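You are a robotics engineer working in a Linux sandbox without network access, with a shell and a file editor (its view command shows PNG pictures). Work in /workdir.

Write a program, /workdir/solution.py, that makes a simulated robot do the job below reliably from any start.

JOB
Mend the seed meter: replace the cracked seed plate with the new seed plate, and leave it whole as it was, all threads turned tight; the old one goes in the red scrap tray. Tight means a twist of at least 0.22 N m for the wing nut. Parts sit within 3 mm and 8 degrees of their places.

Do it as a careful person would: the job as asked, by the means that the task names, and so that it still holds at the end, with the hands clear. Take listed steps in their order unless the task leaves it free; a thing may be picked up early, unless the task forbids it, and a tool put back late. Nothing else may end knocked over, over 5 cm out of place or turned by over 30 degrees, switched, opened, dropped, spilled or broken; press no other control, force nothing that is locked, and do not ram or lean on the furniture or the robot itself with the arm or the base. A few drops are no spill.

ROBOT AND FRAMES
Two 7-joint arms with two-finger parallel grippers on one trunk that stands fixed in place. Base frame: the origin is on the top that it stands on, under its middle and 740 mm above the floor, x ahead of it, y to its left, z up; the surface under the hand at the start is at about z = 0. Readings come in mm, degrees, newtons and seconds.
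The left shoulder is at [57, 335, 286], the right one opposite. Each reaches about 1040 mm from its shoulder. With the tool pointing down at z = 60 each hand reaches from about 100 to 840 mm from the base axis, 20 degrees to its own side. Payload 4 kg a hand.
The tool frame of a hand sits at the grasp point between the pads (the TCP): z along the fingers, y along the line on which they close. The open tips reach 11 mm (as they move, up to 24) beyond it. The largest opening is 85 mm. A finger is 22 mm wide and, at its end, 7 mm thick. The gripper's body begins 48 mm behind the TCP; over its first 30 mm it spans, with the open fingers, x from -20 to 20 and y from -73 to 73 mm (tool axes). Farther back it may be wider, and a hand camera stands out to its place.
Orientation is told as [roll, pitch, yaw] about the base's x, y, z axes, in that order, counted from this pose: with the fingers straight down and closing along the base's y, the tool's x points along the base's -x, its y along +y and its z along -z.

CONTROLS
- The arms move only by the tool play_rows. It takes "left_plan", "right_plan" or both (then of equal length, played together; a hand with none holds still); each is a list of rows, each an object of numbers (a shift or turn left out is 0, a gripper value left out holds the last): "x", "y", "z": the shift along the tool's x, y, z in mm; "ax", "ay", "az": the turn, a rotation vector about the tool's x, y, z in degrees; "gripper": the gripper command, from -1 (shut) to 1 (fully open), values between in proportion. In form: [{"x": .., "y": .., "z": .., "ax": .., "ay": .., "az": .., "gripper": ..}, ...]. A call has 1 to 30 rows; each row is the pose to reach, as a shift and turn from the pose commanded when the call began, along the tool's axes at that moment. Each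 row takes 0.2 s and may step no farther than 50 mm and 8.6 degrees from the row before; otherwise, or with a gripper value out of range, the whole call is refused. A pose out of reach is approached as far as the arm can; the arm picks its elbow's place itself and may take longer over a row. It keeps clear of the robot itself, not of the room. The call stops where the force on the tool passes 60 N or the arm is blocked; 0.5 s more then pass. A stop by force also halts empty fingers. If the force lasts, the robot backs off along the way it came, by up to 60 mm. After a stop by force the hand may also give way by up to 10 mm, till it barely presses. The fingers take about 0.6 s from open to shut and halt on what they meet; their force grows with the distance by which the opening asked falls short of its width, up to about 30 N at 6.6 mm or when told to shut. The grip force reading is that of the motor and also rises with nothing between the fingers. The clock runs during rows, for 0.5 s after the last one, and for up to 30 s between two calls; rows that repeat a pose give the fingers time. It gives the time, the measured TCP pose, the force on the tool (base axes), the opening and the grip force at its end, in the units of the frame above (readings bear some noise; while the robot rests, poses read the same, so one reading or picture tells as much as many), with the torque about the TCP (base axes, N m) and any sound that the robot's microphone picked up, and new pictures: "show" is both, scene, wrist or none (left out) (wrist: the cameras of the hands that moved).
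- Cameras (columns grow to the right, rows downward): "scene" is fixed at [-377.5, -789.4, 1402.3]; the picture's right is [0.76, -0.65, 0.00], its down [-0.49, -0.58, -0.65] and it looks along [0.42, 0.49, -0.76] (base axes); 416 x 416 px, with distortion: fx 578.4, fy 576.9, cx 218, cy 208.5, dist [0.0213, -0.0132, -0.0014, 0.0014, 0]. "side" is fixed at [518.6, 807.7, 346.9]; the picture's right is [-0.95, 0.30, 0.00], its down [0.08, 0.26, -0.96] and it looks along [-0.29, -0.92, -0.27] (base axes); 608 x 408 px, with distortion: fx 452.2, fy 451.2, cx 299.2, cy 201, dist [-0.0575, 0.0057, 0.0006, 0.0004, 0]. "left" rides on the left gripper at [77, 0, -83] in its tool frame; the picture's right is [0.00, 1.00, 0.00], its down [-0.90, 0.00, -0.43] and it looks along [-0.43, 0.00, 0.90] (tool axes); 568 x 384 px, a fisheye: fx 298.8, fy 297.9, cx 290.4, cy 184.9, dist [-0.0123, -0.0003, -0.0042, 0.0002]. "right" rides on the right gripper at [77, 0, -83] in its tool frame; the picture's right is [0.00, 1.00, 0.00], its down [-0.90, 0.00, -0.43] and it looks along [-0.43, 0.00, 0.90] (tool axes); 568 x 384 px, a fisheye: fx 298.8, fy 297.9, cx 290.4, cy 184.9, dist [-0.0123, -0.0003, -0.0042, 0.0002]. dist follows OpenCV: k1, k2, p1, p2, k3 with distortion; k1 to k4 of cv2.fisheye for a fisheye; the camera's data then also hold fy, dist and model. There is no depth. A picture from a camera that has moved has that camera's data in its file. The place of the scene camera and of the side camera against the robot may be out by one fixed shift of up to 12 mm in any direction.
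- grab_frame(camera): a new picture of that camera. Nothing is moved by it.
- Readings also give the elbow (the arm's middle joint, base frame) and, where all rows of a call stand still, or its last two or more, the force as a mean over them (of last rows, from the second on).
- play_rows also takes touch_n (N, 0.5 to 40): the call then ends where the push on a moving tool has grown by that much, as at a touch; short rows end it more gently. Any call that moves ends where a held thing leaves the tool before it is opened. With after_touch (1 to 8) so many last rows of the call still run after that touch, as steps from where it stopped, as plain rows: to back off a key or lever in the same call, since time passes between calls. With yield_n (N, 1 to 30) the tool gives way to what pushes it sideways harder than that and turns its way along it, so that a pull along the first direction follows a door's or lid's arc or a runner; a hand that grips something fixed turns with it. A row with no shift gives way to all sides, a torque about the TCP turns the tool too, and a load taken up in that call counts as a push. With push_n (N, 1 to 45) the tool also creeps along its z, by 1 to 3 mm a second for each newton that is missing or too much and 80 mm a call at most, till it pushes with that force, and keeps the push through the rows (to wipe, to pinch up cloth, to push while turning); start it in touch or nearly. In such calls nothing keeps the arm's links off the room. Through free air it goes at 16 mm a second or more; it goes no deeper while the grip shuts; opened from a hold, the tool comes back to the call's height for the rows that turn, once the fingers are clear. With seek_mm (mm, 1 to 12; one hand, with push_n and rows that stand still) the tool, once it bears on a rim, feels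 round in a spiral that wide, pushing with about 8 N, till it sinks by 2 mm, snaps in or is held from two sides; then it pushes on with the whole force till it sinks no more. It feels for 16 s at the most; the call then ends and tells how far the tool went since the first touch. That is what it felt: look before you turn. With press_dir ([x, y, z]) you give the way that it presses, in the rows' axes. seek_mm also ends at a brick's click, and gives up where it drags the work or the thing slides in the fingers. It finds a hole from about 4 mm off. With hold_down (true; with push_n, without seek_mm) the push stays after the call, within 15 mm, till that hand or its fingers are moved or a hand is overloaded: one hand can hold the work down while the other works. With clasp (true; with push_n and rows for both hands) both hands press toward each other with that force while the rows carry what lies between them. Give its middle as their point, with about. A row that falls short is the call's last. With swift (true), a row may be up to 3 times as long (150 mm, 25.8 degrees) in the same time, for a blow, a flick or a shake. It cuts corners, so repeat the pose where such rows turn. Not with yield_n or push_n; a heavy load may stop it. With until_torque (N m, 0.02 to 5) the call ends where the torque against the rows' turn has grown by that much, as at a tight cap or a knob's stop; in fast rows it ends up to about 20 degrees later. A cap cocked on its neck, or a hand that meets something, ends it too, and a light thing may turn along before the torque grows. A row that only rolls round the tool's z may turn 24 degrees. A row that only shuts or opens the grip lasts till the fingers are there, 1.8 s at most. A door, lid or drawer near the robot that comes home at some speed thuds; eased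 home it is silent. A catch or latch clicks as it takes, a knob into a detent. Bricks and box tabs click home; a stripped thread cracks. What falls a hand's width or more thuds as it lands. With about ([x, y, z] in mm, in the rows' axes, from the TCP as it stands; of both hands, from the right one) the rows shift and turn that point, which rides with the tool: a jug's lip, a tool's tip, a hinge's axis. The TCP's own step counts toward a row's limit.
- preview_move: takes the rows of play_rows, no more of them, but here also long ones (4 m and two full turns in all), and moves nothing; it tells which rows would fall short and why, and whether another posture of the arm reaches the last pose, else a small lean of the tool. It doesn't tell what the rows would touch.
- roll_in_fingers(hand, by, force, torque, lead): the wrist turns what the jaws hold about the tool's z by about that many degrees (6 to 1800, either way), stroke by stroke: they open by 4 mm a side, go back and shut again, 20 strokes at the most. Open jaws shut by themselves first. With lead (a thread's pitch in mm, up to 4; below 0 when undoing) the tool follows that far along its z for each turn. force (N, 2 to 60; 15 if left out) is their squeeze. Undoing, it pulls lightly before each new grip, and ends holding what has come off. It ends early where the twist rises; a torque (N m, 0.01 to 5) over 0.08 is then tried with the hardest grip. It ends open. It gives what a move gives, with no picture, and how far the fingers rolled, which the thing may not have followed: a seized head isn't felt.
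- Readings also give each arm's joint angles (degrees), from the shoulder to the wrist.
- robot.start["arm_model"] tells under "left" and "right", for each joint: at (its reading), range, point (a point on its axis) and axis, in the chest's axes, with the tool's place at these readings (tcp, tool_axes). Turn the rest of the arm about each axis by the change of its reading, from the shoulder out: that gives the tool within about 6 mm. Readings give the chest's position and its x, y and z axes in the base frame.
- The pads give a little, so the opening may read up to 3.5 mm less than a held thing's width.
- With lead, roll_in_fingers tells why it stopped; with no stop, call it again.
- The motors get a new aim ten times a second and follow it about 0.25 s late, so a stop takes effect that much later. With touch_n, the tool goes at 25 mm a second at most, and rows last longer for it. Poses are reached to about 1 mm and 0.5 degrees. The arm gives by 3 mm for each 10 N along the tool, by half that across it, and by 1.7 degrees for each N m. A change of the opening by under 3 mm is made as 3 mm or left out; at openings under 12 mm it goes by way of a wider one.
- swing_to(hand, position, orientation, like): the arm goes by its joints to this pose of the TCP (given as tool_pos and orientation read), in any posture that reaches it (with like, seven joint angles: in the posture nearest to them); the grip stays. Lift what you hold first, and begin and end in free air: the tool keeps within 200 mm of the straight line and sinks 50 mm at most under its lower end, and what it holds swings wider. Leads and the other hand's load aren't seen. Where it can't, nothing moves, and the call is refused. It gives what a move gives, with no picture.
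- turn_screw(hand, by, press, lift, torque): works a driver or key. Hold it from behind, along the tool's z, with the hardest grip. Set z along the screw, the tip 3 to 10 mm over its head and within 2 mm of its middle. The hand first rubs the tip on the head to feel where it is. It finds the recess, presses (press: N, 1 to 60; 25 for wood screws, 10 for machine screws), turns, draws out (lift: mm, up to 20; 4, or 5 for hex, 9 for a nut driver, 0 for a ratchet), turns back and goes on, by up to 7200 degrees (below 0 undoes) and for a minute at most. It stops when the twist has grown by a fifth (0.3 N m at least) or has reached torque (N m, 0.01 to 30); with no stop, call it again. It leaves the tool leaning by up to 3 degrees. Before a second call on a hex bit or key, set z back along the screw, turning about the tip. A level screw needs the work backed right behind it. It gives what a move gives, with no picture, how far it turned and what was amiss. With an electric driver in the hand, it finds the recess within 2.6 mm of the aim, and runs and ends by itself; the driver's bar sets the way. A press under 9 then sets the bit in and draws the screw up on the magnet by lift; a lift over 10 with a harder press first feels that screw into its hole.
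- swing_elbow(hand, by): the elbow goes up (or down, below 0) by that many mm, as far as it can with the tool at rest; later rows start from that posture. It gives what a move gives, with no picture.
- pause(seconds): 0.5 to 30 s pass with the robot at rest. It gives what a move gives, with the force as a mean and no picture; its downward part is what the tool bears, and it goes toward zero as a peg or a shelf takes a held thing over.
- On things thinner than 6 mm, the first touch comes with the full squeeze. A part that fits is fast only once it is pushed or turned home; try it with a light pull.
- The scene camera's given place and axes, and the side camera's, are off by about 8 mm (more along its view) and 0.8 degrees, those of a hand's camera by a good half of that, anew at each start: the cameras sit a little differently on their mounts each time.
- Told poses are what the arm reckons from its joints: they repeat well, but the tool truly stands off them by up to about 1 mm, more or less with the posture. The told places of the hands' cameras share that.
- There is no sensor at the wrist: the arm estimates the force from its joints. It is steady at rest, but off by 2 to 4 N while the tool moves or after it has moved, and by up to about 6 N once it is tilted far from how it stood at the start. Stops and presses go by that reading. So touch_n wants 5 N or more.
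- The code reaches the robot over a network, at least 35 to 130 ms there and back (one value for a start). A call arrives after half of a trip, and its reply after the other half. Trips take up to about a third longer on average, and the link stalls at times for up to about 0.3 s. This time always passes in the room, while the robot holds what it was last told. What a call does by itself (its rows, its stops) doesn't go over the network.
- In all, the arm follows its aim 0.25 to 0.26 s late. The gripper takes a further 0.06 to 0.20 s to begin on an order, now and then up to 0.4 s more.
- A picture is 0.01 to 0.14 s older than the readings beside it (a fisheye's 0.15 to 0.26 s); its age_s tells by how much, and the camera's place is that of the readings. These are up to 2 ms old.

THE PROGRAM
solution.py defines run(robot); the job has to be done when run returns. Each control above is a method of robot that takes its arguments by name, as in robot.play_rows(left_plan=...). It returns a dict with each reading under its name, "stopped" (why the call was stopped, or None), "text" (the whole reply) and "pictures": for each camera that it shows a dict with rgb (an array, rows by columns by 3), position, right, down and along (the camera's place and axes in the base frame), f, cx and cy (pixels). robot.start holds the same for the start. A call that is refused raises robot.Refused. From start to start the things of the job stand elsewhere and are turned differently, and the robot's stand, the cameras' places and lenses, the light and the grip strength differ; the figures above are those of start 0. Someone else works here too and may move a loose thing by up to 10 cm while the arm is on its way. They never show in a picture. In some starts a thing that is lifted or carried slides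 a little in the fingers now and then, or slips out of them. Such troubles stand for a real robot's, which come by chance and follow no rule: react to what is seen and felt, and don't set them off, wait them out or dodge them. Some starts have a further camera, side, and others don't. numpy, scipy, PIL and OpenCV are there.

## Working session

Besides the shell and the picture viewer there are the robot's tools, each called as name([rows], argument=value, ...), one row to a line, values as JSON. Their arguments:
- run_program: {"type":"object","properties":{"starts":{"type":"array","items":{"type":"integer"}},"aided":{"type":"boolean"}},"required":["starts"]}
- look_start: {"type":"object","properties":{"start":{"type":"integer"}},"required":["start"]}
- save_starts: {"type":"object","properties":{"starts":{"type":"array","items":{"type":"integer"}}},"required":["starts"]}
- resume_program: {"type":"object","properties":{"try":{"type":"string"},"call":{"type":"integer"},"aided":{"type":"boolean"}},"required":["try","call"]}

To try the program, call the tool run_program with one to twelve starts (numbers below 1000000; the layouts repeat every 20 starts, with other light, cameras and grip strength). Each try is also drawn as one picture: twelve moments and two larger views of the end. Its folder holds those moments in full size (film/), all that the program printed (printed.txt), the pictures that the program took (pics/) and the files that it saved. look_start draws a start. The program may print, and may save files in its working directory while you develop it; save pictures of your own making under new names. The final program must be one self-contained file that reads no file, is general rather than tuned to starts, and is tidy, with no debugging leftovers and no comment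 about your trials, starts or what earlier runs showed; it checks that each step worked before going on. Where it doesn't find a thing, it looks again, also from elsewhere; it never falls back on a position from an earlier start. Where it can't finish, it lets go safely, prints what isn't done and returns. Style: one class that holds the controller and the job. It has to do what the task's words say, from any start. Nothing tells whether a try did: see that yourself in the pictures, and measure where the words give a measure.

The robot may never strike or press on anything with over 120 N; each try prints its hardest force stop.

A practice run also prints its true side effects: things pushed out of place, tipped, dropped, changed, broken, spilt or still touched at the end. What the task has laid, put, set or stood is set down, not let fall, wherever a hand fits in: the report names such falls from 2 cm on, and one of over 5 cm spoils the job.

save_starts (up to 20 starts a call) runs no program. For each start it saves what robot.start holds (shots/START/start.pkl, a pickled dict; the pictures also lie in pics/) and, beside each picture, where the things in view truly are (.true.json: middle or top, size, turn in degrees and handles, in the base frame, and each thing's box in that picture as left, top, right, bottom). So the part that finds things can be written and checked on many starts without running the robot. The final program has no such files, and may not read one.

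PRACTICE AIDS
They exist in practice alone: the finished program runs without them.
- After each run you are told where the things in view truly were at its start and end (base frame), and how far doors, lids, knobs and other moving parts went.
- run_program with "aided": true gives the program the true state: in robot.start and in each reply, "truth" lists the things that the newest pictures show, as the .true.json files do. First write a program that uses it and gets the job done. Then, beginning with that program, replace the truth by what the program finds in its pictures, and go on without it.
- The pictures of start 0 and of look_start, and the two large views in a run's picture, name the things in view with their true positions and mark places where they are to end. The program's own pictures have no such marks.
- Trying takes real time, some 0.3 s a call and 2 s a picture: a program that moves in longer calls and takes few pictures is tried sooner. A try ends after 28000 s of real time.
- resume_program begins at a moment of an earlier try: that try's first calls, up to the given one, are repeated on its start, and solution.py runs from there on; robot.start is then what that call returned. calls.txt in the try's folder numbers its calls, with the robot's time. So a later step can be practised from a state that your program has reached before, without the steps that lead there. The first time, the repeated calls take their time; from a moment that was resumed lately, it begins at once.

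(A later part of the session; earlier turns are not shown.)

```bash
cd /workdir && cat src/a_geometry.py src/b_things.py
```

```text
"""Mends the seed meter: takes it apart, swaps the seed plate and builds it up again.

Lengths are in mm, angles in degrees, and poses are 4 x 4 matrices in the base frame.
"""
import functools
import itertools
import math
from types import SimpleNamespace

import cv2
import numpy as np
from scipy.spatial import ConvexHull
from scipy.spatial.transform import Rotation


# ---------------------------------------------------------------- poses

def shift(x=0.0, y=0.0, z=0.0):
    pose = np.eye(4)
    pose[:3, 3] = x, y, z
    return pose


def turn(x=0.0, y=0.0, z=0.0):
    """The pose that turns by a rotation vector."""
    pose = np.eye(4)
    pose[:3, :3] = cv2.Rodrigues(np.radians([x, y, z]))[0]
    return pose


def motion(step):
    """The pose for a shift and a rotation vector."""
    return shift(*step[:3]) @ turn(*step[3:])


def inverse(pose):
    return np.linalg.inv(pose)


def between(start, end):
    """The shift and rotation vector from one pose to another, in the axes of the first."""
    step = inverse(start) @ end
    return np.r_[step[:3, 3], Rotation.from_matrix(step[:3, :3]).as_rotvec(degrees=True)]


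def nudged(pose, step, axes=np.eye(4)):
    """The pose shifted, and turned about its own origin, along the given axes."""
    frame = axes.copy()
    frame[:3, 3] = pose[:3, 3]
    return frame @ motion(step) @ inverse(frame) @ pose


def is_near(first, second, distance, angle):
    step = between(first, second)
    return np.linalg.norm(step[:3]) < distance and np.linalg.norm(step[3:]) < angle


def way_between(start, end, count):
    """Poses along the straight way from one pose to another, without these two."""
    step = between(start, end)
    return [start @ motion(step * share) for share in np.linspace(0, 1, count + 2)[1:-1]]


def at_height(pose, z):
    return shift(z=z - pose[2, 3]) @ pose


def at_origin(pose):
    return shift(*-pose[:3, 3]) @ pose


def carried(pose, points):
    return points @ pose[:3, :3].T + pose[:3, 3]


def unit(vectors):
    return vectors / (np.linalg.norm(vectors, axis=-1, keepdims=True) + 1e-12)


def wrapped(angle, period=360.0):
    return (angle + period / 2) % period - period / 2


def yaw_of(pose):
    return math.degrees(math.atan2(pose[1, 0] - pose[0, 1], pose[0, 0] + pose[1, 1]))


def heading_of(tool):
    """The yaw of a tool, told by the line on which its fingers close."""
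    return math.degrees(math.atan2(-tool[0, 1], tool[1, 1]))


def tilt_of(pose):
    return math.degrees(math.acos(np.clip(pose[2, 2], -1, 1)))


def tool_pose(position, yaw=0.0, pitch=0.0):
    """A tool pose with the fingers down, leaning by pitch so that the camera goes up."""
    return shift(*position) @ turn(z=yaw) @ turn(y=180 + pitch)


def straightened(tool):
    return tool_pose(tool[:3, 3], heading_of(tool))


def lean_of(tool):
    return 180 - tilt_of(tool)


# ---------------------------------------------------------------- shapes

def circle(radius, corners=32, centre=(0.0, 0.0)):
    angles = np.arange(corners) * 2 * np.pi / corners
    return radius * np.c_[np.cos(angles), np.sin(angles)] + centre


def rectangle(x0, x1, y0, y1):
    return np.array([[x0, y0], [x1, y0], [x1, y1], [x0, y1]], float)


def loft(*layers, kind='solid', pose=np.eye(4), spacing=2.0):
    """A piece of a shape, from (outline, z) layers.

    A 'solid' is convex, has edges and hides what is behind it. A 'shell' or a 'hole' only has
    edges, and a 'filler' only hides. An edge is a row of point, tangent, the normals of the two
    faces that meet there, and two flags for shell and hole.
    """
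    rings = np.array([carried(pose, np.c_[outline, np.full(len(outline), z)]) for outline, z in layers])
    onward = np.roll(rings, -1, axis=1)
    sides = unit(np.cross((onward - rings)[:-1], np.diff(rings, axis=0))) * (-1 if kind == 'hole' else 1)
    cap = np.broadcast_to(pose[:3, 2], rings[:1].shape)
    faces = np.concatenate([-cap, sides, cap])
    lines = np.concatenate([
        np.concatenate([rings, onward, faces[:-1], faces[1:]], axis=2),
        np.concatenate([rings[:-1], rings[1:], np.roll(sides, 1, axis=1), sides], axis=2),
    ][:1 if kind == 'hole' else 2]).reshape(-1, 12)
    spans = lines[:, 3:6] - lines[:, :3]
    counts = np.maximum(1, np.round(np.linalg.norm(spans, axis=1) / spacing)).astype(int)
    line = np.repeat(np.arange(len(lines)), counts)
    share = np.concatenate([(np.arange(count) + 0.5) / count for count in counts])
    edges = np.c_[lines[line, :3] + share[:, None] * spans[line], unit(spans)[line], lines[line, 6:],
                  np.tile([kind == 'shell', kind == 'hole'], (len(line), 1))]
    hulls = []
    if kind in ('solid', 'filler'):
        hulls = [np.unique(ConvexHull(rings.reshape(-1, 3)).equations.round(4), axis=0)]
    return SimpleNamespace(edges=edges[:0 if kind == 'filler' else None], hulls=hulls, points=edges[:, :3])


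def prism(outline, z0, z1, **options):
    return loft((outline, z0), (outline, z1), **options)


def joined(*pieces):
    return SimpleNamespace(edges=np.vstack([piece.edges for piece in pieces]),
                           hulls=[hull for piece in pieces for hull in piece.hulls],
                           points=np.vstack([piece.points for piece in pieces]))


def first_hit(shape, pose, origin, targets, shrink=0.0):
    """Where the rays from origin enter the shape, as shares of the way to their targets."""
    back = inverse(pose)
    origin, targets = carried(back, origin), carried(back, targets)
    nearest = np.full(len(targets), np.inf)
    for hull in shape.hulls:
        start = hull[:, :3] @ origin + hull[:, 3] + shrink
        fall = (origin - targets) @ hull[:, :3].T + 1e-9
        share = start / fall
        enter = np.where(fall > 0, share, -np.inf).max(axis=1)
        leave = np.where(fall < 0, share, np.inf).min(axis=1)
        nearest = np.minimum(nearest, np.where((enter < leave) & (leave > 0), enter, np.inf))
    return nearest


def gap_to(shape, pose, points):
    """How far at least the nearest of the points is from the shape."""
    points = carried(inverse(pose), points)
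    return min((points @ hull[:, :3].T + hull[:, 3]).max(axis=1).min() for hull in shape.hulls)


# ---------------------------------------------------------------- the things of the job

TRAY_FLOOR = 4.0
THREAD_PITCH = 1.25
THREAD_LENGTH = 8.0
FINGER_ROOM = 22.0      # how much wider than a part the fingers open to pass it
TIGHT_ROOM = 9.0        # the same where there is little space

METER_BASE = prism(rectangle(-100, 100, -94.8, 94.8), 0, 7.5, spacing=5)
METER_PAN = prism(circle(69.9, 96), 27.8, 41.8, kind='shell', spacing=5)
METER_BLOCK = prism(rectangle(64.4, 89.2, -27.7, 27.7), 7.5, 43.9, spacing=4)


def meter_shape():
    """The bare meter about its axis, with x toward the pins of the brush."""
    posts = [(45, (0, 0), 7.5, 28), (69.9, (0, 0), 27.8, 36), (4, (0, 0), 54, 92),
             *[(2.9, (77, y), 44, 56) for y in (-16, 16)],
             *[(7, corner, 7.5, 12) for corner in rectangle(-86, 86, -81, 81)]]
    return joined(
        METER_BASE, METER_PAN, METER_BLOCK,
        prism(circle(62.4, 96), 36, 41.8, kind='hole', spacing=5),
        prism(circle(10.4, 6), 36, 54, kind='filler', spacing=20),
        prism(circle(10, 8, (0, 30)), -92, -68, kind='filler', pose=turn(z=90) @ turn(x=90), spacing=20),
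        *[prism(circle(radius, 24 if radius > 50 else 8, centre), low, high, kind='filler', spacing=20)
          for radius, centre, low, high in posts])


def tray_shape():
    corner = np.array([[1, 0.91], [0.973, 0.973], [0.91, 1]])
    outline = np.vstack([corner @ turn(z=yaw)[:2, :2].T for yaw in range(0, 360, 90)])
    return joined(
        loft((86.4 * outline, 0), (88.5 * outline, 25), kind='shell', spacing=6),
        prism(86 * outline, 0, TRAY_FLOOR, kind='filler', spacing=50),
        *[prism(rectangle(83, 86, -84, 84), 0, 24, kind='filler', pose=turn(z=yaw), spacing=50)
          for yaw in range(0, 360, 90)])


def plate_shape():
    """A seed plate: a disc with twelve notches and a boss with a six-sided bore."""
    arc, rim = np.radians(np.linspace(-70, -290, 8)), np.radians(np.linspace(4.6, 25.4, 7)[1:-1])
    tooth = np.vstack([np.c_[58 + 5.1 * np.cos(arc), 5.1 * np.sin(arc)], 60 * np.c_[np.cos(rim), np.sin(rim)]])
    outline = np.vstack([tooth @ turn(z=yaw)[:2, :2].T for yaw in range(0, 360, 30)])
    return joined(
        prism(outline, 0, 5, kind='shell', spacing=5),
        prism(circle(60), 0, 5, kind='filler', spacing=20),
        prism(circle(18.8), 5, 22, spacing=3),
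        prism(circle(11.2, 6), 0, 22, kind='hole', spacing=1.5))


def brush_shape():
    """The cut-off brush about the middle between its two holes, with its tongue toward -x."""
    return joined(
        prism(rectangle(-10.85, 10.85, -25.8, 25.8), 0.4, 15.9),
        prism(rectangle(-35.5, -10.5, -19.6, 19.6), 6.9, 15.3),
        prism(rectangle(-34, -23, -18, 18), -1, 6.9, kind='filler', spacing=6),
        *[prism(circle(3.5, 16, (0, y)), 0.4, 15.9, kind='hole') for y in (-16, 16)])


def cone_shape():
    return joined(
        loft((circle(25.85, 48), 0), (circle(25.85, 48), 12), (circle(4.4, 48), 20), spacing=3),
        prism(circle(4.4, 24), 0, 20, kind='hole'))


def nut_shape():
    """The wing nut, with its wings along x."""
    wing = np.array([[7, 1.7], [19.7, 6.4], [21.9, 17.8], [20.6, 20.8], [12.4, 21.8], [7, 11]])
    return joined(
        loft((circle(9.35), 0), (circle(8.1), 13)),
        prism(circle(4.1, 24), 0, 13, kind='hole'),
        *[prism(wing, -1.9, 1.9, pose=turn(z=yaw) @ turn(x=90), spacing=1.5) for yaw in (0, 180)])


def tip_length(opening):
    """How far the finger tips reach beyond the TCP."""
    return float(np.interp(opening, [17, 36, 52, 70, 85], [24.5, 23.6, 21, 16.5, 11]))


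def hand_shape(opening):
    """The fingers, their links and the palm, in the tool frame."""
    tip, inner = tip_length(opening), opening / 2
    layers = [(rectangle(-19, 19, 8, 48 + opening / 4), -75),
              (rectangle(-14, 14, inner + 5, inner + 27), tip - 50),
              (rectangle(-11.3, 11.3, inner, inner + 13), tip - 37),
              (rectangle(-11.3, 11.3, inner, inner + 7.5), tip + 0.3)]
    return joined(prism(rectangle(-38, 38, -45, 45), -140, -72, kind='filler', spacing=20),
                  *[loft(*layers[i:i + 2], kind='filler', pose=turn(z=yaw), spacing=6)
                    for i in range(3) for yaw in (0, 180)])


@functools.lru_cache
def hand_points(width, room=FINGER_ROOM):
    """Points of hand, camera and wrist, with the fingers both close to a part this wide and clear of it."""
    shut = hand_shape(width).points
    palm = np.mgrid[-40:40:10j, -47:47:12j, -140:-70:3j].reshape(3, -1).T
    camera = np.mgrid[48:110:8j, -50:50:13j, -127:-66:5j].reshape(3, -1).T
    return np.vstack([shut + np.sign(shut) * [0, 3, 0], hand_shape(width + room).points, palm, camera,
                      prism(circle(55, 16), -360, -140, kind='filler', spacing=20).points])


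def turned_round(rests, step, period=360):
    return [turn(z=yaw) @ rest for rest in rests for yaw in range(0, period, step)]


def thing(shape, colour, patch, middle, symmetry, **details):
    """Describes a thing.

    patch: inner and outer radius of what it shows of its colour from above, about its middle.
    symmetry: the turn about its z after which it is the same, 0 if it is round.
    twins: its turns that leave its outline nearly the same. marks: (point, whether it has the thing's colour).
    coats: its pieces with their colours. tipped: the ways it may lie other than upright.
    seat: its pose on the meter. entries: the heights at which its holes meet stud, shaft or pins.
    grips: the tool's yaws on it while it stands. floor: the lowest that the finger tips may go on it.
    width: the opening in those grips. pinches: other pairs of points to take it by.
    steady: the greatest tilt from which it surely falls upright.
    """
    return SimpleNamespace(**{**dict(shape=shape, colour=colour, patch=patch, middle=np.array(middle, float),
                                     symmetry=symmetry, twins=[shift()], marks=[], coats=[(shape, colour)], tipped=[],
                                     pinches=[], steady=55),
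                              **details})


ARM_COLUMN = prism(circle(52, 12), 0, 700, kind='filler', spacing=200)
TRUNK = joined(prism(circle(52, 12), 0, 105, kind='filler', spacing=200),
               prism(rectangle(-130, -10, -35, 35), 0, 700, kind='filler', spacing=200))
PLATE = dict(
    shape=plate_shape(), patch=(22, 56), middle=(0, 0, 5), symmetry=60, twins=[shift(), turn(z=30)],
    seat=shift(z=36), entries=(92, 54), grips=range(0, 360, 60), floor=7.3, width=33.6,
    tipped=turned_round([turn(x=tilt) @ turn(z=yaw) for tilt in (12, 24) for yaw in range(0, 30, 5)], 30))
THINGS = {
    'meter': thing(meter_shape(), 'yellow', (61, 71), (0, 0, 40), 360,
                   coats=[(METER_BASE, 'dark'), (METER_BLOCK, 'yellow'), (METER_PAN, 'yellow')]),
    'tray': thing(tray_shape(), 'red', (62, 95), (0, 0, 12), 90),
    'old plate': thing(colour='pale', **PLATE),
    'new plate': thing(colour='green', **PLATE),
    'brush': thing(
        brush_shape(), 'dark', (0, 22), (-10, 0, 10), 360,
        twins=[shift(), shift(z=16.3) @ turn(x=180)],
        marks=[((-28.5, y, z), z > 0) for y in (-12, 0, 12) for z in (-1, 15.3)],
        seat=shift(77, 0, 44), entries=(56,), grips=(0, 180), floor=2.5, width=52,
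        tipped=turned_round([turn(x=180), turn(x=90), turn(x=-90), turn(y=90), turn(y=-90)], 12),
        pinches=[((0, -25.8, 8), (0, 25.8, 8)), ((-35.5, 0, 11), (10.85, 0, 11)), ((0, 0, 0.4), (0, 0, 15.9))]),
    'cone': thing(
        cone_shape(), 'pale', (6, 23), (0, 0, 9), 0,
        seat=shift(z=58), entries=(92,), grips=range(0, 360, 30), floor=2, width=52, steady=62,
        tipped=[turn(x=180), *turned_round([turn(x=22), turn(x=158)], 30), *turned_round([turn(x=90)], 15)],
        pinches=[((x, y, 6), (-x, -y, 6)) for x, y in circle(25.85, 24)[:12]]),
    'nut': thing(
        nut_shape(), 'yellow', (0, 11), (0, 0, 10), 180,
        seat=shift(z=78), entries=(92,), grips=(22.5, 157.5, 202.5, 337.5), floor=3.5, width=17, steady=33,
        tipped=turned_round([turn(x=90) @ turn(z=19), turn(x=90) @ turn(z=-19), turn(x=127), turn(x=180)], 12),
        pinches=[((-21.9, 0, 17.8), (21.9, 0, 17.8)), ((0, -8.5, 6), (0, 8.5, 6)), ((0, 0, 0), (0, 0, 19)),
                 *[((x, -2, 14), (x, 2, 14)) for x in (-21, 21)]]),
}
PARTS = ('old plate', 'new plate', 'brush', 'cone', 'nut')


def upright_grip(item, yaw, pitch):
    """The tool's pose on a part that stands, in the part's frame."""
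    tips = item.floor + 11 * abs(math.sin(math.radians(pitch)))
    return tool_pose((0, 0, tips), yaw, pitch) @ shift(z=-tip_length(item.width))


def grips_on(item, place):
    """The ways to hold a part where it lies: tool pose, width, and a cost for being unusual."""
    if tilt_of(place) < 40:
        for yaw, pitch in itertools.product(item.grips, range(-24, 25, 8)):
            yield place @ upright_grip(item, yaw, pitch), item.width, 0
    for pinch in item.pinches:
        ends = carried(place, np.array(pinch, float))
        x, y, rise = ends[1] - ends[0]
        width = round(math.dist(*pinch))
        if abs(rise) < 0.45 * width:
            for flip, pitch, aside in itertools.product((0, 180), range(-40, 41, 8), (-5, 0, 5)):
                tips = tool_pose(ends.mean(axis=0) - [0, 0, abs(rise) / 2], flip + math.degrees(math.atan2(-x, y)), pitch)
                yield tips @ shift(x=aside, z=6 - tip_length(width)), width, 20 + 4 * abs(aside)


def is_squarely_held(item, hold):
    """Whether the fingers hold the part about its axis, and from above."""
    tips = carried(inverse(hold), np.array([0, 0, tip_length(item.width)]))
    return lean_of(hold) < 32 and np.hypot(*tips[:2]) < 10


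def tilt_cost(item, tilt):
    """A cost for leaving a part at this tilt; it grows with each further move that it will take to right it."""
    return float(np.interp(tilt, [0, item.steady - 10, item.steady, item.steady + 5, 86, 105, 180],
                           [0, 25, 50, 130, 140, 260, 300]))


def righting_pitch(hold):
    """The tool's pitch, within what it can do near the bench, at which a part held like this is most upright."""
    x, y, z = hold[:3, 2]
    return float(np.clip(math.degrees(math.atan2(x, -z)), -40, 80)) if abs(y) < 0.7 else 0.0
```

```bash
cd /workdir && cat src/c_vision.py; cat dev/harness.py dev/drops.py dev/build.sh dev/ed.py dev/lg.sh
```

```text
# ---------------------------------------------------------------- pictures

BENCH_COLOUR = np.array([100.0, 124.0, 150.0])
RESTING = (5, 5, 0.3, 0.3, 0.3, 8)      # how far a fit may shift and turn a thing that rests on a flat top
LOOSE = (5, 5, 5, 15, 15, 15)           # and one that may lie any way


def colour_masks(rgb):
    """Sorts the pixels by colour, with the blue bench as the reference for white and brightness."""
    hue, strength, value = cv2.split(cv2.cvtColor(rgb, cv2.COLOR_RGB2HSV))
    bench = (abs(hue - 212) < 22) & (strength > 0.17) & (value > 60)
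    if bench.sum() > 2000:
        rgb = (rgb * BENCH_COLOUR / np.median(rgb[bench], axis=0)).astype(np.float32)
        hue, strength, value = cv2.split(cv2.cvtColor(rgb, cv2.COLOR_RGB2HSV))
    masks = {
        'bench': (abs(hue - 212) < 25) & (strength > 0.2) & (value > 70),
        'green': (abs(hue - 132) < 38) & (strength > 0.25) & (value > 35),
        'red': (abs(wrapped(hue - 3)) < 17) & (strength > 0.35) & (value > 50),
        'yellow': (abs(hue - 48) < 26) & (strength > 0.3) & (value > 45),
        'pale': (strength < 0.24) & (value > 120),
        'dark': (strength < 0.35) & (value < 105),
    }
    return {name: mask.astype(np.float32) for name, mask in masks.items()}


def make_view(picture, tool, opening):
    """A hand camera's picture, made ready for matching colours and edges."""
    rgb = cv2.GaussianBlur(picture['rgb'].astype(np.float32), (0, 0), 0.6)
    tone = np.sqrt(rgb * 255)
    dx, dy = (cv2.Sobel(tone, cv2.CV_32F, *order) / 8 for order in ((1, 0), (0, 1)))
    energy = (dx * dx + dy * dy).sum(axis=2)
    grain = max(2.0, 2.5 * math.sqrt(np.median(energy)))
    lines = np.dstack([(dx * dx - dy * dy).sum(axis=2), (2 * dx * dy).sum(axis=2)])
    told = shift(*picture['position'])
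    axes = np.column_stack([picture['right'], picture['down'], picture['along']])
    told[:3, :3] = Rotation.from_matrix(axes).as_matrix()
    return SimpleNamespace(
        rgb=rgb, masks=colour_masks(cv2.GaussianBlur(rgb, (0, 0), 0.8)), grain=grain,
        lines=lines / (energy + 4 * grain ** 2)[..., None], told=told, eye=told,
        tool=tool, fingers=hand_shape(opening), bend=np.r_[np.asarray(picture['dist'])[::-1], 1.0],
        focal=np.array([picture['f'], picture['fy']]), centre=np.array([picture['cx'], picture['cy']]))


def mounted(view, mount):
    """The view with the camera's true seat on the hand."""
    return SimpleNamespace(**{**vars(view), 'eye': view.told @ mount})


def project(view, points):
    local = (points - view.eye[:3, 3]) @ view.eye[:3, :3]
    radius = np.hypot(local[..., 0], local[..., 1]) + 1e-9
    angle = np.minimum(np.arctan2(radius, local[..., 2]), 1.5)
    scale = angle * np.polyval(view.bend, angle ** 2) / radius
    return local[..., :2] * scale[..., None] * view.focal + view.centre


def in_frame(view, pixels, margin=3):
    height, width = view.rgb.shape[:2]
    inside = ((pixels >= margin) & (pixels < [width - 1 - margin, height - 1 - margin])).all(axis=-1)
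    return inside & (np.linalg.norm((pixels - view.centre) / view.focal, axis=-1) < 1.02)


def sample(image, pixels, how=cv2.INTER_LINEAR):
    """The image at a two-dimensional array of pixels."""
    return cv2.remap(image, pixels.astype(np.float32), None, how, borderMode=cv2.BORDER_REPLICATE)


def seen_edges(view, shape, pose, others=()):
    """The shape's edges that the view should show: point, tangent and outward, and which are bold."""
    eye = view.eye[:3, 3]
    edges = shape.edges
    sight = unit(carried(inverse(pose), eye) - edges[:, :3])
    first, second = (edges[:, 6:9] * sight).sum(axis=1), (edges[:, 9:12] * sight).sum(axis=1)
    outline = (first > 0) != (second > 0)
    crease = (np.minimum(first, second) > 0.15) & ((edges[:, 6:9] * edges[:, 9:12]).sum(axis=1) < 0.75)
    keep = (outline | crease) & (abs((edges[:, 3:6] * sight).sum(axis=1)) < 0.95)
    edges, outline, sight = edges[keep], outline[keep], sight[keep]
    outward = unit(np.cross(edges[:, 3:6], sight))
    outward *= np.sign((outward * (edges[:, 6:9] + edges[:, 9:12])).sum(axis=1, keepdims=True))
    points, beside = carried(pose, edges[:, :3]), carried(pose, edges[:, :3] + outward)
    keep = in_frame(view, project(view, points)) & (first_hit(shape, pose, eye, points, 0.2) > 0.998)
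    for other, place in [*others, (view.fingers, view.tool)]:
        keep &= first_hit(other, place, eye, points, 0.3) > 0.995
    free = np.isinf(first_hit(shape, pose, eye, beside)) | (edges[:, 12] > 0)
    bold = ((outline & free) | (edges[:, 13] > 0)) & np.isinf(first_hit(view.fingers, view.tool, eye, beside))
    return np.c_[edges[:, :6], outward][keep], bold[keep]


def edge_pixels(view, edges, pose):
    """Where the edges lie in the picture, and their normals there."""
    pixels = project(view, carried(pose, edges[:, :3]))
    along = unit(project(view, carried(pose, edges[:, :3] + 0.1 * edges[:, 3:6])) - pixels)
    return pixels, along[:, ::-1] * [1, -1]


def match_edges(view, pixels, normals, reach):
    """The best step in colour across each edge within reach: its offset, and how clear it is."""
    offsets = np.arange(-reach - 1, reach + 1.01, 0.5)
    across = pixels[:, None] + offsets[:, None] * normals[:, None]
    along = (normals[:, ::-1] * [1, -1])[:, None]
    colours = sum(sample(view.rgb, across + k * along, cv2.INTER_CUBIC) for k in (-1, 0, 1)) / 3
    colours *= 8 / np.sqrt(colours.mean(axis=(1, 2), keepdims=True).clip(20))
    steps, offsets = np.linalg.norm(colours[:, 2:] - colours[:, :-2], axis=2), offsets[1:-1]
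    peaks = (steps[:, 1:-1] >= steps[:, :-2]) & (steps[:, 1:-1] > steps[:, 2:])
    merit = peaks * np.sqrt(steps[:, 1:-1]) * np.exp(-0.5 * (offsets[1:-1] / reach) ** 2)
    best, row = merit.argmax(axis=1) + 1, np.arange(len(pixels))
    before, step, after = steps[row, best - 1], steps[row, best], steps[row, best + 1]
    finer = np.clip(0.25 * (before - after) / np.minimum(before - 2 * step + after, -1e-6), -0.25, 0.25)
    return offsets[best] + finer, peaks[row, best - 1] * np.clip((step / view.grain - 0.7) / 2, 0, 1)


def fit_edges(scene_at, spread, reaches=(5, 4, 3, 2, 1.5, 1.5)):
    """Finds the numbers, near zero within their spread, at which a model's edges meet those seen.

    scene_at(numbers) lists (view, shape, pose, others). Also gives the share of the bold edges met.
    """
    spread = np.asarray(spread, float)
    numbers, share = np.zeros(len(spread)), 0.0
    for reach in reaches:
        found = []
        for view, shape, pose, others in scene_at(numbers):
            edges, bold = seen_edges(view, shape, pose, others)
            pixels, normals = edge_pixels(view, edges, pose)
            offsets, clear = match_edges(view, pixels, normals, reach) if len(edges) else np.zeros((2, 0))
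            found.append((edges[:, :3], pixels + offsets[:, None] * normals, normals, clear, bold))
        _, targets, normals, clear, bold = map(np.concatenate, zip(*found))
        if bold.sum() < 15:
            return numbers, 0.0

        def misses(trial):
            pixels = [project(view, carried(pose, seen[0]))
                      for (view, _, pose, _), seen in zip(scene_at(trial), found)]
            return ((np.vstack(pixels) - targets) * normals).sum(axis=1)

        miss = misses(numbers)
        slopes = np.column_stack([(misses(numbers + step) - miss) / 0.01 for step in 0.01 * np.eye(len(spread))])
        step = np.zeros(len(spread))
        for scale in np.geomspace(reach, reach / 4, 6):
            weights = clear * np.where(bold, 0.25, 0.1) / (1 + ((miss + slopes @ step) / scale) ** 2)
            step = -np.linalg.solve(slopes.T @ (weights[:, None] * slopes) + np.diag(spread ** -2.0),
                                    slopes.T @ (weights * miss) + numbers * spread ** -2.0)
        numbers = numbers + step
        share = float(np.mean(((abs(miss + slopes @ step) < 0.7) & (clear > 0.2))[bold]))
    return numbers, share


def inner_pixels(view, edges, pose):
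    return project(view, carried(pose, edges[:, :3] - 1.5 * edges[:, 6:9]))


def rough_poses(views, item, poses, offsets, others=(), count=5):
    """The few best matches among the poses, each tried at all the offsets."""
    middle, scores = carried(poses[0], item.middle), np.zeros((len(poses), len(offsets)))
    for view in views:
        slides = (project(view, middle + offsets) - project(view, middle))[:, None]
        lines = cv2.GaussianBlur(view.lines, (0, 0), max(0.7, view.focal[0] / math.dist(middle, view.eye[:3, 3])))
        for score, pose in zip(scores, poses):
            edges, bold = seen_edges(view, item.shape, pose, others)
            if bold.sum() >= 15:
                edges, bold = edges[::len(edges) // 150 + 1], bold[::len(edges) // 150 + 1]
                pixels, normals = edge_pixels(view, edges, pose)
                ways = np.c_[normals[:, 0] ** 2 - normals[:, 1] ** 2, 2 * normals.prod(axis=1)]
                weights = np.where(bold, 1.0, 0.6)[:, None]
                score += np.tensordot(sample(lines, pixels + slides), ways * weights / weights.sum())
                score += 0.3 * sample(view.masks[item.colour], inner_pixels(view, edges, pose) + slides).mean(axis=1)
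    return [shift(*offsets[scores[i].argmax()]) @ poses[i] for i in np.argsort(-scores.max(axis=1))[:count]]


def colour_agreement(views, item, pose, others):
    """From 0 to 1: how well the colours inside the thing's outline, and at its marks, bear out this pose."""
    inside, wrong = [], [0.0]
    for view in views:
        edges, bold = seen_edges(view, item.shape, pose, others)
        if bold.sum() >= 15:
            inside += list(sample(view.masks[item.colour], inner_pixels(view, edges[bold], pose)[None])[0])
        for point, own in item.marks:
            point = carried(pose, np.array([point]))
            if all(first_hit(*thing, view.eye[:3, 3], point, 0.3)[0] > 0.995
                   for thing in [(item.shape, pose), (view.fingers, view.tool), *others]):
                wrong.append(abs(own - sample(view.masks[item.colour], project(view, point)[None])[0, 0]))
    return min(1.0, 0.2 + 1.6 * np.mean(inside)) * (1 - 0.5 * np.mean(wrong)) if inside else 0.0


def fine_pose(views, item, pose, spread, others=(), axes=np.eye(4), reaches=(4, 3, 2, 1.5, 1.5)):
    """Fits the thing's pose, which may change by about spread along the axes. Gives a merit and the pose."""
    def scene(step):
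        return [(view, item.shape, nudged(pose, step, axes), others) for view in views]

    step, share = fit_edges(scene, spread, reaches)
    pose = nudged(pose, step, axes)
    return share * colour_agreement(views, item, pose, others), pose


def best_of(matches):
    return max(matches, key=lambda match: match[0], default=(0.0, None))


def offset_grid(reach, step, first=(1, 0, 0), second=(0, 1, 0)):
    steps = np.arange(-reach, reach + step / 2, step)
    return (steps[:, None, None] * first + steps[None, :, None] * second).reshape(-1, 3)


def poses_about(views, item, middle, rests, loose, others=()):
    """Matches for a thing with its middle near this point, and turned like one of the rests.

    Unless it is loose, it keeps the height and the tilt that it is given.
    """
    offsets = offset_grid(12, 2.4)
    if loose:
        offsets = np.vstack([offsets + [0, 0, z] for z in (-10, -5, 0, 5, 10)])
    poses = [shift(*middle) @ rest @ shift(*-item.middle) for rest in rests]
    spread = LOOSE if loose else RESTING
    matches = [fine_pose(views, item, pose @ twin, spread, others)
               for pose in rough_poses(views, item, poses, offsets, () if loose else others, 6 // len(item.twins) + 2)
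               for twin in item.twins]
    return matches + [fine_pose(views, item, best_of(matches)[1], spread, others)]


def plausibility(item, pose, others, clutter):
    """Marks down a pose at which the thing would be sunk into something, or float."""
    points = carried(pose, item.shape.points)
    gap = min([points[:, 2].min()] + [gap_to(shape, place, points) for shape, place in others])
    return 0.5 if gap < -3 or map_values(clutter, points).min() < -6 else 0.8 if gap > 4 else 1.0


def yaws_of(item, rest):
    """The rest, turned to all the different yaws."""
    period = item.symmetry if tilt_of(rest) < 10 else 360
    return turned_round([at_origin(rest)], 4 if item.patch[1] > 50 else 10, max(period, 1))


# ---------------------------------------------------------------- maps of the bench

BENCH_CELL = 4.0
BENCH_GRID = np.stack(np.meshgrid(np.arange(-156, 660, BENCH_CELL), np.arange(-696, 696, BENCH_CELL), [0.0],
                                  indexing='ij'), axis=-1)[:, :, 0]


def cell_index(cells, points):
    """The cells of these points in a map of the bench, however fine it is."""
    size = BENCH_CELL * len(BENCH_GRID) / len(cells)
    index = ((points[..., :2] - BENCH_GRID[0, 0, :2] + BENCH_CELL / 2) // size).astype(int)
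    index = index.clip(0, np.array(cells.shape[:2]) - 1)
    return index[..., 0], index[..., 1]


def map_values(cells, points):
    return cells[cell_index(cells, points)]


def hidden_cells(view, things, margin, height=0.0):
    """The bench's cells, raised by height, that these (shape, pose) hide when grown by the margin."""
    coarse = BENCH_GRID[1::3, 1::3] + [0, 0, height]
    hidden = np.zeros(coarse.shape[:2], np.uint8)
    for shape, pose in things:
        hits = first_hit(shape, pose, view.eye[:3, 3], coarse.reshape(-1, 3), -margin)
        hidden |= (hits < 1.1).reshape(hidden.shape)
    return cv2.resize(hidden, BENCH_GRID.shape[1::-1], interpolation=cv2.INTER_NEAREST) > 0


def bench_map(view, mask, height=0.0):
    """A mask of the view at the bench's cells, raised by height, and which of these are in sight."""
    pixels = project(view, BENCH_GRID + [0, 0, height])
    in_sight = in_frame(view, pixels) & ~hidden_cells(view, [(view.fingers, view.tool)], 2.5, height)
    return sample(mask, pixels) * in_sight, in_sight


def room_map(blocked):
    """The distance of each cell from the blocked ones, below zero inside them. Specks don't count."""
    blocked = cv2.morphologyEx(blocked.astype(np.uint8), cv2.MORPH_OPEN, np.ones((3, 3), np.uint8))
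    return BENCH_CELL * (cv2.distanceTransform(1 - blocked, cv2.DIST_L2, 5).clip(0, 1000)
                         - cv2.distanceTransform(blocked, cv2.DIST_L2, 5).clip(0, 1000))


def grown(heights, cells):
    return cv2.dilate(heights, cv2.getStructuringElement(cv2.MORPH_ELLIPSE, (2 * cells + 1, 2 * cells + 1)))


def relief_map(things, clutter):
    """The height of all that stands on the bench, in three layers: grown sideways by 2, 6 and 14 mm."""
    heights = cv2.resize((5 * (5 - clutter)).clip(0, 300), None, fx=2, fy=2)
    for shape, pose in things:
        points = carried(pose, shape.points)
        (x0, y0, _), (x1, y1, _) = points.min(axis=0), points.max(axis=0)
        feet = np.mgrid[x0:x1:1.9, y0:y1:1.9, :1].reshape(3, -1).T
        feet[:, 2] = 1e5 * (1 - first_hit(shape, pose, pose[:3, 3] * [1, 1, 0] + [0, 0, 1e5], feet).clip(0, 1))
        points = np.vstack([points, feet])
        np.maximum.at(heights, cell_index(heights, points), points[:, 2])
    return np.dstack([grown(heights, cells) for cells in (1, 3, 7)])


def unexplained(view, colour, coats):
    """Where the view has this colour, though the (points, colour) of known things don't or have another shade."""
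    expected = np.zeros(view.rgb.shape[:2], np.uint8)
    for points, coat in sorted(coats, key=lambda coat: coat[0][:, 2].min()):
        cv2.fillConvexPoly(expected, cv2.convexHull(project(view, points).round().astype(np.int32)), int(coat == colour))
    if not expected.any():
        return view.masks[colour]
    shade = view.rgb.mean(axis=2)
    unlike = abs(shade / np.median(shade[expected > 0]) - 1) > 0.1
    return view.masks[colour] * np.where(grown(expected, 2) == 0, 1, 0.7 * unlike).astype(np.float32)


def patches(views, item, coats, heights, ceiling, count=6):
    """The few points, at these heights and under the ceiling map, about which the views show the thing's colour."""
    inner, outer = item.patch
    reach = int((outer + 24) / BENCH_CELL)
    radius = BENCH_CELL * np.hypot(*np.mgrid[-reach:reach + 1, -reach:reach + 1])
    inside, around = (radius >= inner) & (radius <= outer), (radius > outer + 12) & (radius <= outer + 24)
    masks, scores = [unexplained(view, item.colour, coats) for view in views], []
    for height in heights:
        votes, voters = np.sum([bench_map(view, mask, height) for view, mask in zip(views, masks)], axis=0)
        agreed = (votes / np.maximum(voters, 1)) ** 2 * (voters / len(views)) ** 0.25
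        scores.append(cv2.filter2D(agreed, -1, inside / inside.sum() - around / around.sum()) * (height <= ceiling))
    scores, found = np.array(scores), []
    while len(found) < count and scores.max() > 0.1:
        level, *cell = np.unravel_index(scores.argmax(), scores.shape)
        found.append(BENCH_GRID[tuple(cell)] + [0, 0, heights[level]])
        scores[:, np.linalg.norm((BENCH_GRID - found[-1])[..., :2], axis=2) < outer + 8] = 0
    return found




# ---- development harness
import pickle, time, traceback, sys
TN = {'nut': 'wing nut', 'cone': 'hub cone', 'brush': 'cut-off brush', 'new plate': 'seed plate', 'old plate': 'cracked seed plate', 'tray': 'red scrap tray'}
MID = {'nut': (0, 0, 11), 'cone': (0, 0, 10), 'brush': (-12.5, 0, 7), 'tray': (0, 0, 12.5)}
np.set_printoptions(precision=1, suppress=True, linewidth=220)
LOG = open('log.txt', 'w')
_print = print
def print(*a):
    _print(*a); log('##', *a)
def log(*a):
    _print(*a, file=LOG, flush=True)

class Dev(SeedMeterJob):
    count = 0; shots = 0; t0 = time.time(); truth = {}
    def call(self, control, **k):
        self.count += 1
        if self.count > 1500 or time.time() - self.t0 > REAL_LIMIT: raise SystemError('guard')
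        who = [f.name for f in traceback.extract_stack()[:-1] if f.name not in ('call', 'play', '<lambda>', 'run', 'persist', '<module>', '_run_code', '_run_module_code', 'run_path', '_run_module_as_main')]
        held = self.held
        try:
            reply = super().call(control, **k)
        except Exception as e:
            log(self.count, '>'.join(who), 'EXC', e, self.state['text'][:300].replace('\n', ' | ') if held else ''); raise
        T = {t['name']: t for t in reply.get('truth') or [] if 'centre' in t}
        extra = ''
        for n, tn in TN.items():
            if tn in T:
                c = np.array(T[tn]['centre']); old = self.truth.get(tn)
                if n == self.held: extra += f" load-err {carried(self.load(), np.array(MID.get(n, (0, 0, 11.)))) - c} tilt {T[tn]['tilt']}/{tilt_of(self.load()):.0f}"
                elif old and (np.linalg.norm(c - old['centre']) > 1.8 or abs(old['tilt'] - T[tn]['tilt']) > 2): extra += f" MOVED {n} {old['centre']}->{T[tn]['centre']} yaw {T[tn]['yaw']} tilt {T[tn]['tilt']}"
        self.truth.update(T)
        if control == 'preview_move': log(self.count, 'PREVIEW', reply['text'][:260].replace('\n', ' | '))
        elif control != 'grab_frame':
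            snd = [x for x in reply['text'].split('\n') if 'sound' in x]
            log(self.count, f"{self.state['time_s']:.1f}", '>'.join(who[-4:]), self.hand[0], self.reading('tool_pos'), self.reading('orientation'), 'w', self.opening(), 'F', self.reading('force'), 'Tz', self.reading('wrist_torque')[2], 'J', self.reading('joint angles').round().astype(int), (reply['stopped'] or '')[:90], *snd, extra)
        else: self.last_reply = reply; self.extra = '>'.join(who[-4:]) + extra
        return reply
    def look(self):
        v = super().look(); self.shots += 1
        pickle.dump(dict(pic=self.last_reply['pictures'][self.hand], state={}, tool=v.tool, width=self.opening(), mount=self.mounts.get(self.hand, np.eye(4)), truth=self.last_reply.get('truth'),
                         places=dict(self.places), lost=set(self.lost), held=self.held, hold=self.hold, who=self.extra), open(f'p{self.count:03d}.pkl', 'wb'))
        log(self.count, 'LOOK', self.extra)
        return v
    def note(self, name, match):
        t = self.truth.get(TN.get(name))
        if match[1] is not None: log('   note', name, f'{match[0]:.2f}', match[1][:3, 3], f'yaw {yaw_of(match[1]):.1f} tilt {tilt_of(match[1]):.1f}', t and ('err', carried(match[1], np.array(MID.get(name, (0, 0, 11.)))) - t['centre'], t['yaw'], t['tilt']))
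        else: log('   note', name, 'none')
        return super().note(name, match)
    def look_at_load(self):
        h = self.hold; super().look_at_load(); d = between(inverse(h), inverse(self.hold)); t = self.truth.get(TN[self.held])
        log('   load', self.held, 'SLID' if np.linalg.norm(self.hold[:3, 3] - h[:3, 3]) > 1.2 or np.linalg.norm(d[3:]) > 2.5 else '', self.hold[:3, 3] - h[:3, 3], -d[3:], 'at', self.load()[:3, 3], f'yaw {yaw_of(self.load()):.1f} tilt {tilt_of(self.load()):.1f}')
    def track_meter(self, view):
        super().track_meter(view); log('   meter', self.places['meter'][:3, 3], f"{yaw_of(self.places['meter']):.2f}")
    def gauge_camera(self):
        v = super().gauge_camera(); log('   gauge', between(np.eye(4), self.mounts[self.hand]), self.places['meter'][:3, 3], f"{yaw_of(self.places['meter']):.2f}"); return v
    def plan(self, name, goals):
        t = time.process_time(); p = super().plan(name, goals); log('   plan', name, p.hand, 'pick', p.pick[:3, 3], round(heading_of(p.pick)), 'pitch', round(math.degrees(math.asin(p.pick[2, 0]))), 'w', p.width, f'cost {p.cost:.0f} cpu {time.process_time() - t:.1f}'); return p
    def reachable_goal(self, goals):
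        g = super().reachable_goal(goals); log('   goal', self.held, g.put.__name__, g.tool[:3, 3], round(heading_of(g.tool)), 'pitch', round(math.degrees(math.asin(g.tool[2, 0]))), f'tilt {tilt_of(g.tool @ self.hold):.0f} cost {g.cost:.0f}'); return g
    def proof_torque(self):
        q = super().proof_torque(); print(f'proof {q:.2f}'); return q
    def persist(self, title, step, attempts=8):
        log('==', title, self.state['time_s'], 'call', self.count); pickle.dump({k: v for k, v in vars(self).items() if k not in ('robot', 'state', 'last_reply', 'view', 'relief', 'fixtures')}, open(f's{self.count:03d}.pk', 'wb'))
        return super().persist(title, step, attempts)

def run(robot):
    job = Dev(robot)
    try: job.run()
    except SystemError: print('GUARD')
    except Exception: print(traceback.format_exc()[-900:])
    print('sim', job.state['time_s'], 'real', round(time.time() - job.t0), 'calls', job.count)

class Drops(Dev):
    left = 5
    def play(self, steps, opening=None, **options):
        who = [f.name for f in traceback.extract_stack()]
        if not hasattr(self, 'rng'): self.rng = np.random.default_rng(int(self.state['left_tool_pos'][0] * 10) + SEED)
        if self.held and self.left and not options and who[-2] == 'move' and who[-3] in ('lift', 'put_down') and lean_of(self.tool()) < 20 and self.held not in self.fallen \
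                and self.rng.random() < CHANCE.get(self.held, 0.2) * (1.3 if who[-3] == 'lift' else 0.7):
            self.left -= 1; name = self.held; n = len(steps); k = int(self.rng.integers(n // 2 if who[-3] == 'lift' else 1, n))
            steps = [np.array(s, float) for s in steps[:k + 1]]; steps += [steps[-1]] * 2
            wobble = np.r_[self.rng.normal(0, 2.5, 2), 0, self.rng.normal(0, 3, 2), 0]
            plan = self.rows([s + wobble * (i >= k - 1) for i, s in enumerate(steps)]); rows = plan[f'{self.hand}_plan']
            rows[max(0, k - 1)]['gripper'] = min(1, (self.width + 25) / 42.5 - 1)
            self.held = None; self.call('play_rows', **plan); self.held = name
            t = self.truth[TN[name]]; print('DROP', name, who[-3], self.count, (t['centre'] - self.places['meter'][:3, 3]).round(), t['tilt'])
            return super().play([np.zeros(6)] * 2, 0)
        return super().play(steps, opening, **options)
    def tighten_nut(self): self.fit('nut')
    def inspect(self): pass

SEED = 1
CHANCE = {'nut': 0.4, 'cone': 0.4, 'brush': 0.4, 'old plate': 0.25, 'new plate': 0.25}
def run(robot):
    job = Drops(robot)
    try: job.run()
    except SystemError: print('GUARD')
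    except Exception: print(traceback.format_exc()[-900:])
    print('sim', job.state['time_s'], 'real', round(time.time() - job.t0), 'calls', job.count)
#!/bin/bash
# build.sh [real_limit] [extra file]  -> solution.py with the harness;  build.sh final -> plain
cd /workdir; cat src/a_geometry.py src/b_things.py src/c_vision.py src/d_job.py > solution.py
if [ "$1" != final ]; then cat dev/harness.py >> solution.py; echo "REAL_LIMIT = ${1:-1500}" >> solution.py; [ -n "$2" ] && cat $2 >> solution.py; fi
python3 -m py_compile solution.py && wc -l solution.py
A,B,C,D,H='src/a_geometry.py','src/b_things.py','src/c_vision.py','src/d_job.py','dev/harness.py'
def sub(f,a,b):
    s=open(f).read(); assert s.count(a)==1,(f,s.count(a),a); open(f,'w').write(s.replace(a,b))
def span(f,a,b,new):
    s=open(f).read(); assert s.count(a)==1,(f,s.count(a),a); i=s.index(a); j=s.index(b,i+len(a)); open(f,'w').write(s[:i]+new+s[j:])
#!/bin/bash
# lg.sh try from to : log lines between two call numbers
awk -v a=$2 -v b=$3 '{ if ($1 ~ /^[0-9]+$/) n=$1; if (n>=a && n<=b) print }' runs/$1/log.txt | sed -e 's/  */ /g' -e 's/\[ /[/g' -e 's/ \]/]/g' -e 's/take_off>//; s/bring>//; s/look_at_load>look_at_load/lal/; s/>look>look//; s/array//g' | cut -c1-${4:-250}
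```

```bash
cd /workdir && sed -n 530,600p src/d_job.py; ls runs | tail -30; cat dev/p1.py dev/off.py
```

```text
    def others(self, name):
        return [(THINGS[other].shape, pose) for other, pose in self.known(name).items()]

    def chart(self, views):
        """Maps the bare bench, and what stands on it besides the things of the job."""
        covered = np.zeros_like(self.bare)
        for view in views:
            bare, in_sight = bench_map(view, view.masks['bench'])
            self.bare |= bare > 0.5
            covered |= in_sight & ~hidden_cells(view, self.others(None), 14)
        self.clutter = room_map(covered & ~self.bare)

    def note(self, name, match):
        merit, pose = match
        if merit < FAIR_MATCH or (merit < GOOD_MATCH and not (name in PARTS and self.is_seated(name, pose))):
            return False
        self.places[name] = pose
        self.lost.discard(name)
        return True

    def track(self, views, name):
        """Looks for the thing close to where it should be."""
        item, guess, others = THINGS[name], self.places[name], self.others(name)
        match = best_of(fine_pose(views, item, guess @ twin, (3, 3, 1.5, 1.5, 1.5, 5), others)
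                        for twin in item.twins)
        if match[0] < 0.8:
            merit, pose = best_of(poses_about(views, item, carried(guess, item.middle), yaws_of(item, guess),
                                              False, others))
            match = best_of([match, (merit - 0.05, pose)])
        return self.note(name, match)

    def sightings(self, views, name, loose):
        """Points about which the views show the thing's colour: on the bench or, if loose, on anything."""
        item = THINGS[name]
        coats = [(carried(pose, shape.points), colour) for other, pose in self.known(name).items()
                 for shape, colour in THINGS[other].coats]
        if not loose:
            return patches(views, item, coats, item.middle[2:], np.where(self.clutter > 5, 100, -1), 3)
        self.map_room()
        tops = grown(self.relief[::2, ::2, 0] * (self.clutter > 5), int(item.patch[1] / BENCH_CELL))
        near = np.linalg.norm((BENCH_GRID - views[0].tool[:3, 3])[..., :2], axis=2) < 230
        return patches(views, item, coats, range(8, 100, 8), np.where(near & (self.clutter > 5), tops + 28, -1))

    def locate(self, views, name):
        """Looks for the thing in all of the pictures. One picture will only do for a thing that stands on the bench."""
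        item, others, loose = THINGS[name], self.others(name), len(views) > 1

        def best_about(middle, rests):
            return best_of((merit * plausibility(item, pose, others + self.fixtures, self.clutter), pose)
                           for merit, pose in poses_about(views, item, middle, rests, loose, others))

        match, middles = (0.0, None), self.sightings(views, name, loose)
        for middle in middles + ([carried(self.seat(name), item.middle)] if loose else []):
            if match[0] < 0.8:
                match = best_of([match, best_about(middle, yaws_of(item, shift()) + (item.tipped if loose else []))])
        if loose and 0 < match[0] < 0.8:
            rests = [turn(*angles) @ at_origin(match[1]) for angles in itertools.product(range(-20, 21, 10), repeat=3)]
            match = best_of([match, best_about(carried(match[1], item.middle), rests)])
        return self.note(name, match)

    def discover(self, name, views=()):
        """Finds a thing that stands on the bench, in these views or from high above. Gives the view that showed it."""
        for view in itertools.chain(views, self.wide_views()):
            if self.locate([view], name):
                return view
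        raise RuntimeError(f'the {name} is nowhere to be seen')

    def find(self, name):
        """Finds a part however it lies: from above its last place, and then from wherever its colour shows."""
        self.lost.add(name)
        sighted = (shift(*middle) for view in self.wide_views() for middle in self.sightings([view], name, False)[:2])
012_start1
012_start10
012_start11
012_start14
012_start16
012_start2
012_start3
012_start6
012_start7
012_start8
012_start9
013_start0
013_start10
013_start5
014_start0
014_start1
014_start12
014_start13
014_start15
014_start17
014_start19
014_start2
014_start3
014_start4
014_start6
014_start8
015_start0
016_start0
017_start0
018_start0
# plans on the drop set
import sys; sys.path.insert(0,'dev')
from off import *
k,n=int(sys.argv[1]),int(sys.argv[2]); by={}
for name,fs in drops(): by.setdefault(os.path.dirname(fs[0]),[]).append((name,fs))
for folder in sorted(by)[k::n]:
    found={}
    for name,fs in by[folder]:
        c=f'v/cache_{folder[-2:].strip("t")}_{fs[0][-7:-4]}.pk'; found[name]=pickle.load(open(c,'rb'))
        j=job_at(lview(fs[0])); t0=time.time()
        for o in ('nut','cone','brush','old plate'):      # earlier victims count as gone
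            if o!=name and o in j.lost: j.places.pop(o)
        j.places[name]=found[name]; j.lost=set()
        goals=j.seat_goals if name=='new plate' else j.tray_goals if name=='old plate' else j.parking_goals
        try: p=j.plan(name,goals)
        except RuntimeError as e: print(name,fs[0][14:-4],'NONE',e,(found[name][:3,3]-j.places['meter'][:3,3]).round(),round(tilt_of(found[name]))); continue
        g=j.best_goal(name,goals,p)
        print(name,fs[0][14:-4],f"tilt {tilt_of(found[name]):.0f} {p.hand[0]} w{p.width:.0f}+{p.room:.0f} pitch {math.degrees(math.asin(p.pick[2,0])):.0f} c {p.cost:.0f} | {g.put.__name__} pitch {math.degrees(math.asin(g.tool[2,0])):.0f} tilt {tilt_of(g.tool@p.hold):.0f} drop {carried(g.tool@p.hold,THINGS[name].shape.points)[:,2].min():.0f} c {g.cost:.0f} {time.time()-t0:.0f}s",flush=True)
# offline job object from pickled looks
import sys; sys.path.insert(0,'/workdir/dev')
import lib
from lib import *; from dropset import *
exec(source('d_job'),lib.__dict__); SeedMeterJob=lib.SeedMeterJob
import os
class R: start=lib._s
_charts={}
def job_at(view):
    j=SeedMeterJob(R); d=view.data; folder=os.path.dirname(view.name)
    if folder not in _charts:
        vs=[lview(f) for f in sorted(glob.glob(folder+'/p*.pkl'))[:5]]; j.places=dict(vs[-1].data['places'])
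        j.chart([mounted(v,vs[-1].data['mount']) for v in vs[:4]]); _charts[folder]=(j.bare,j.clutter)
    j.bare,j.clutter=_charts[folder]; j.places=dict(d['places']); j.lost=set(d['lost']); j.view=view; j.mounts={'left':d['mount']}
    j.tool=lambda: view.tool
    return j
```

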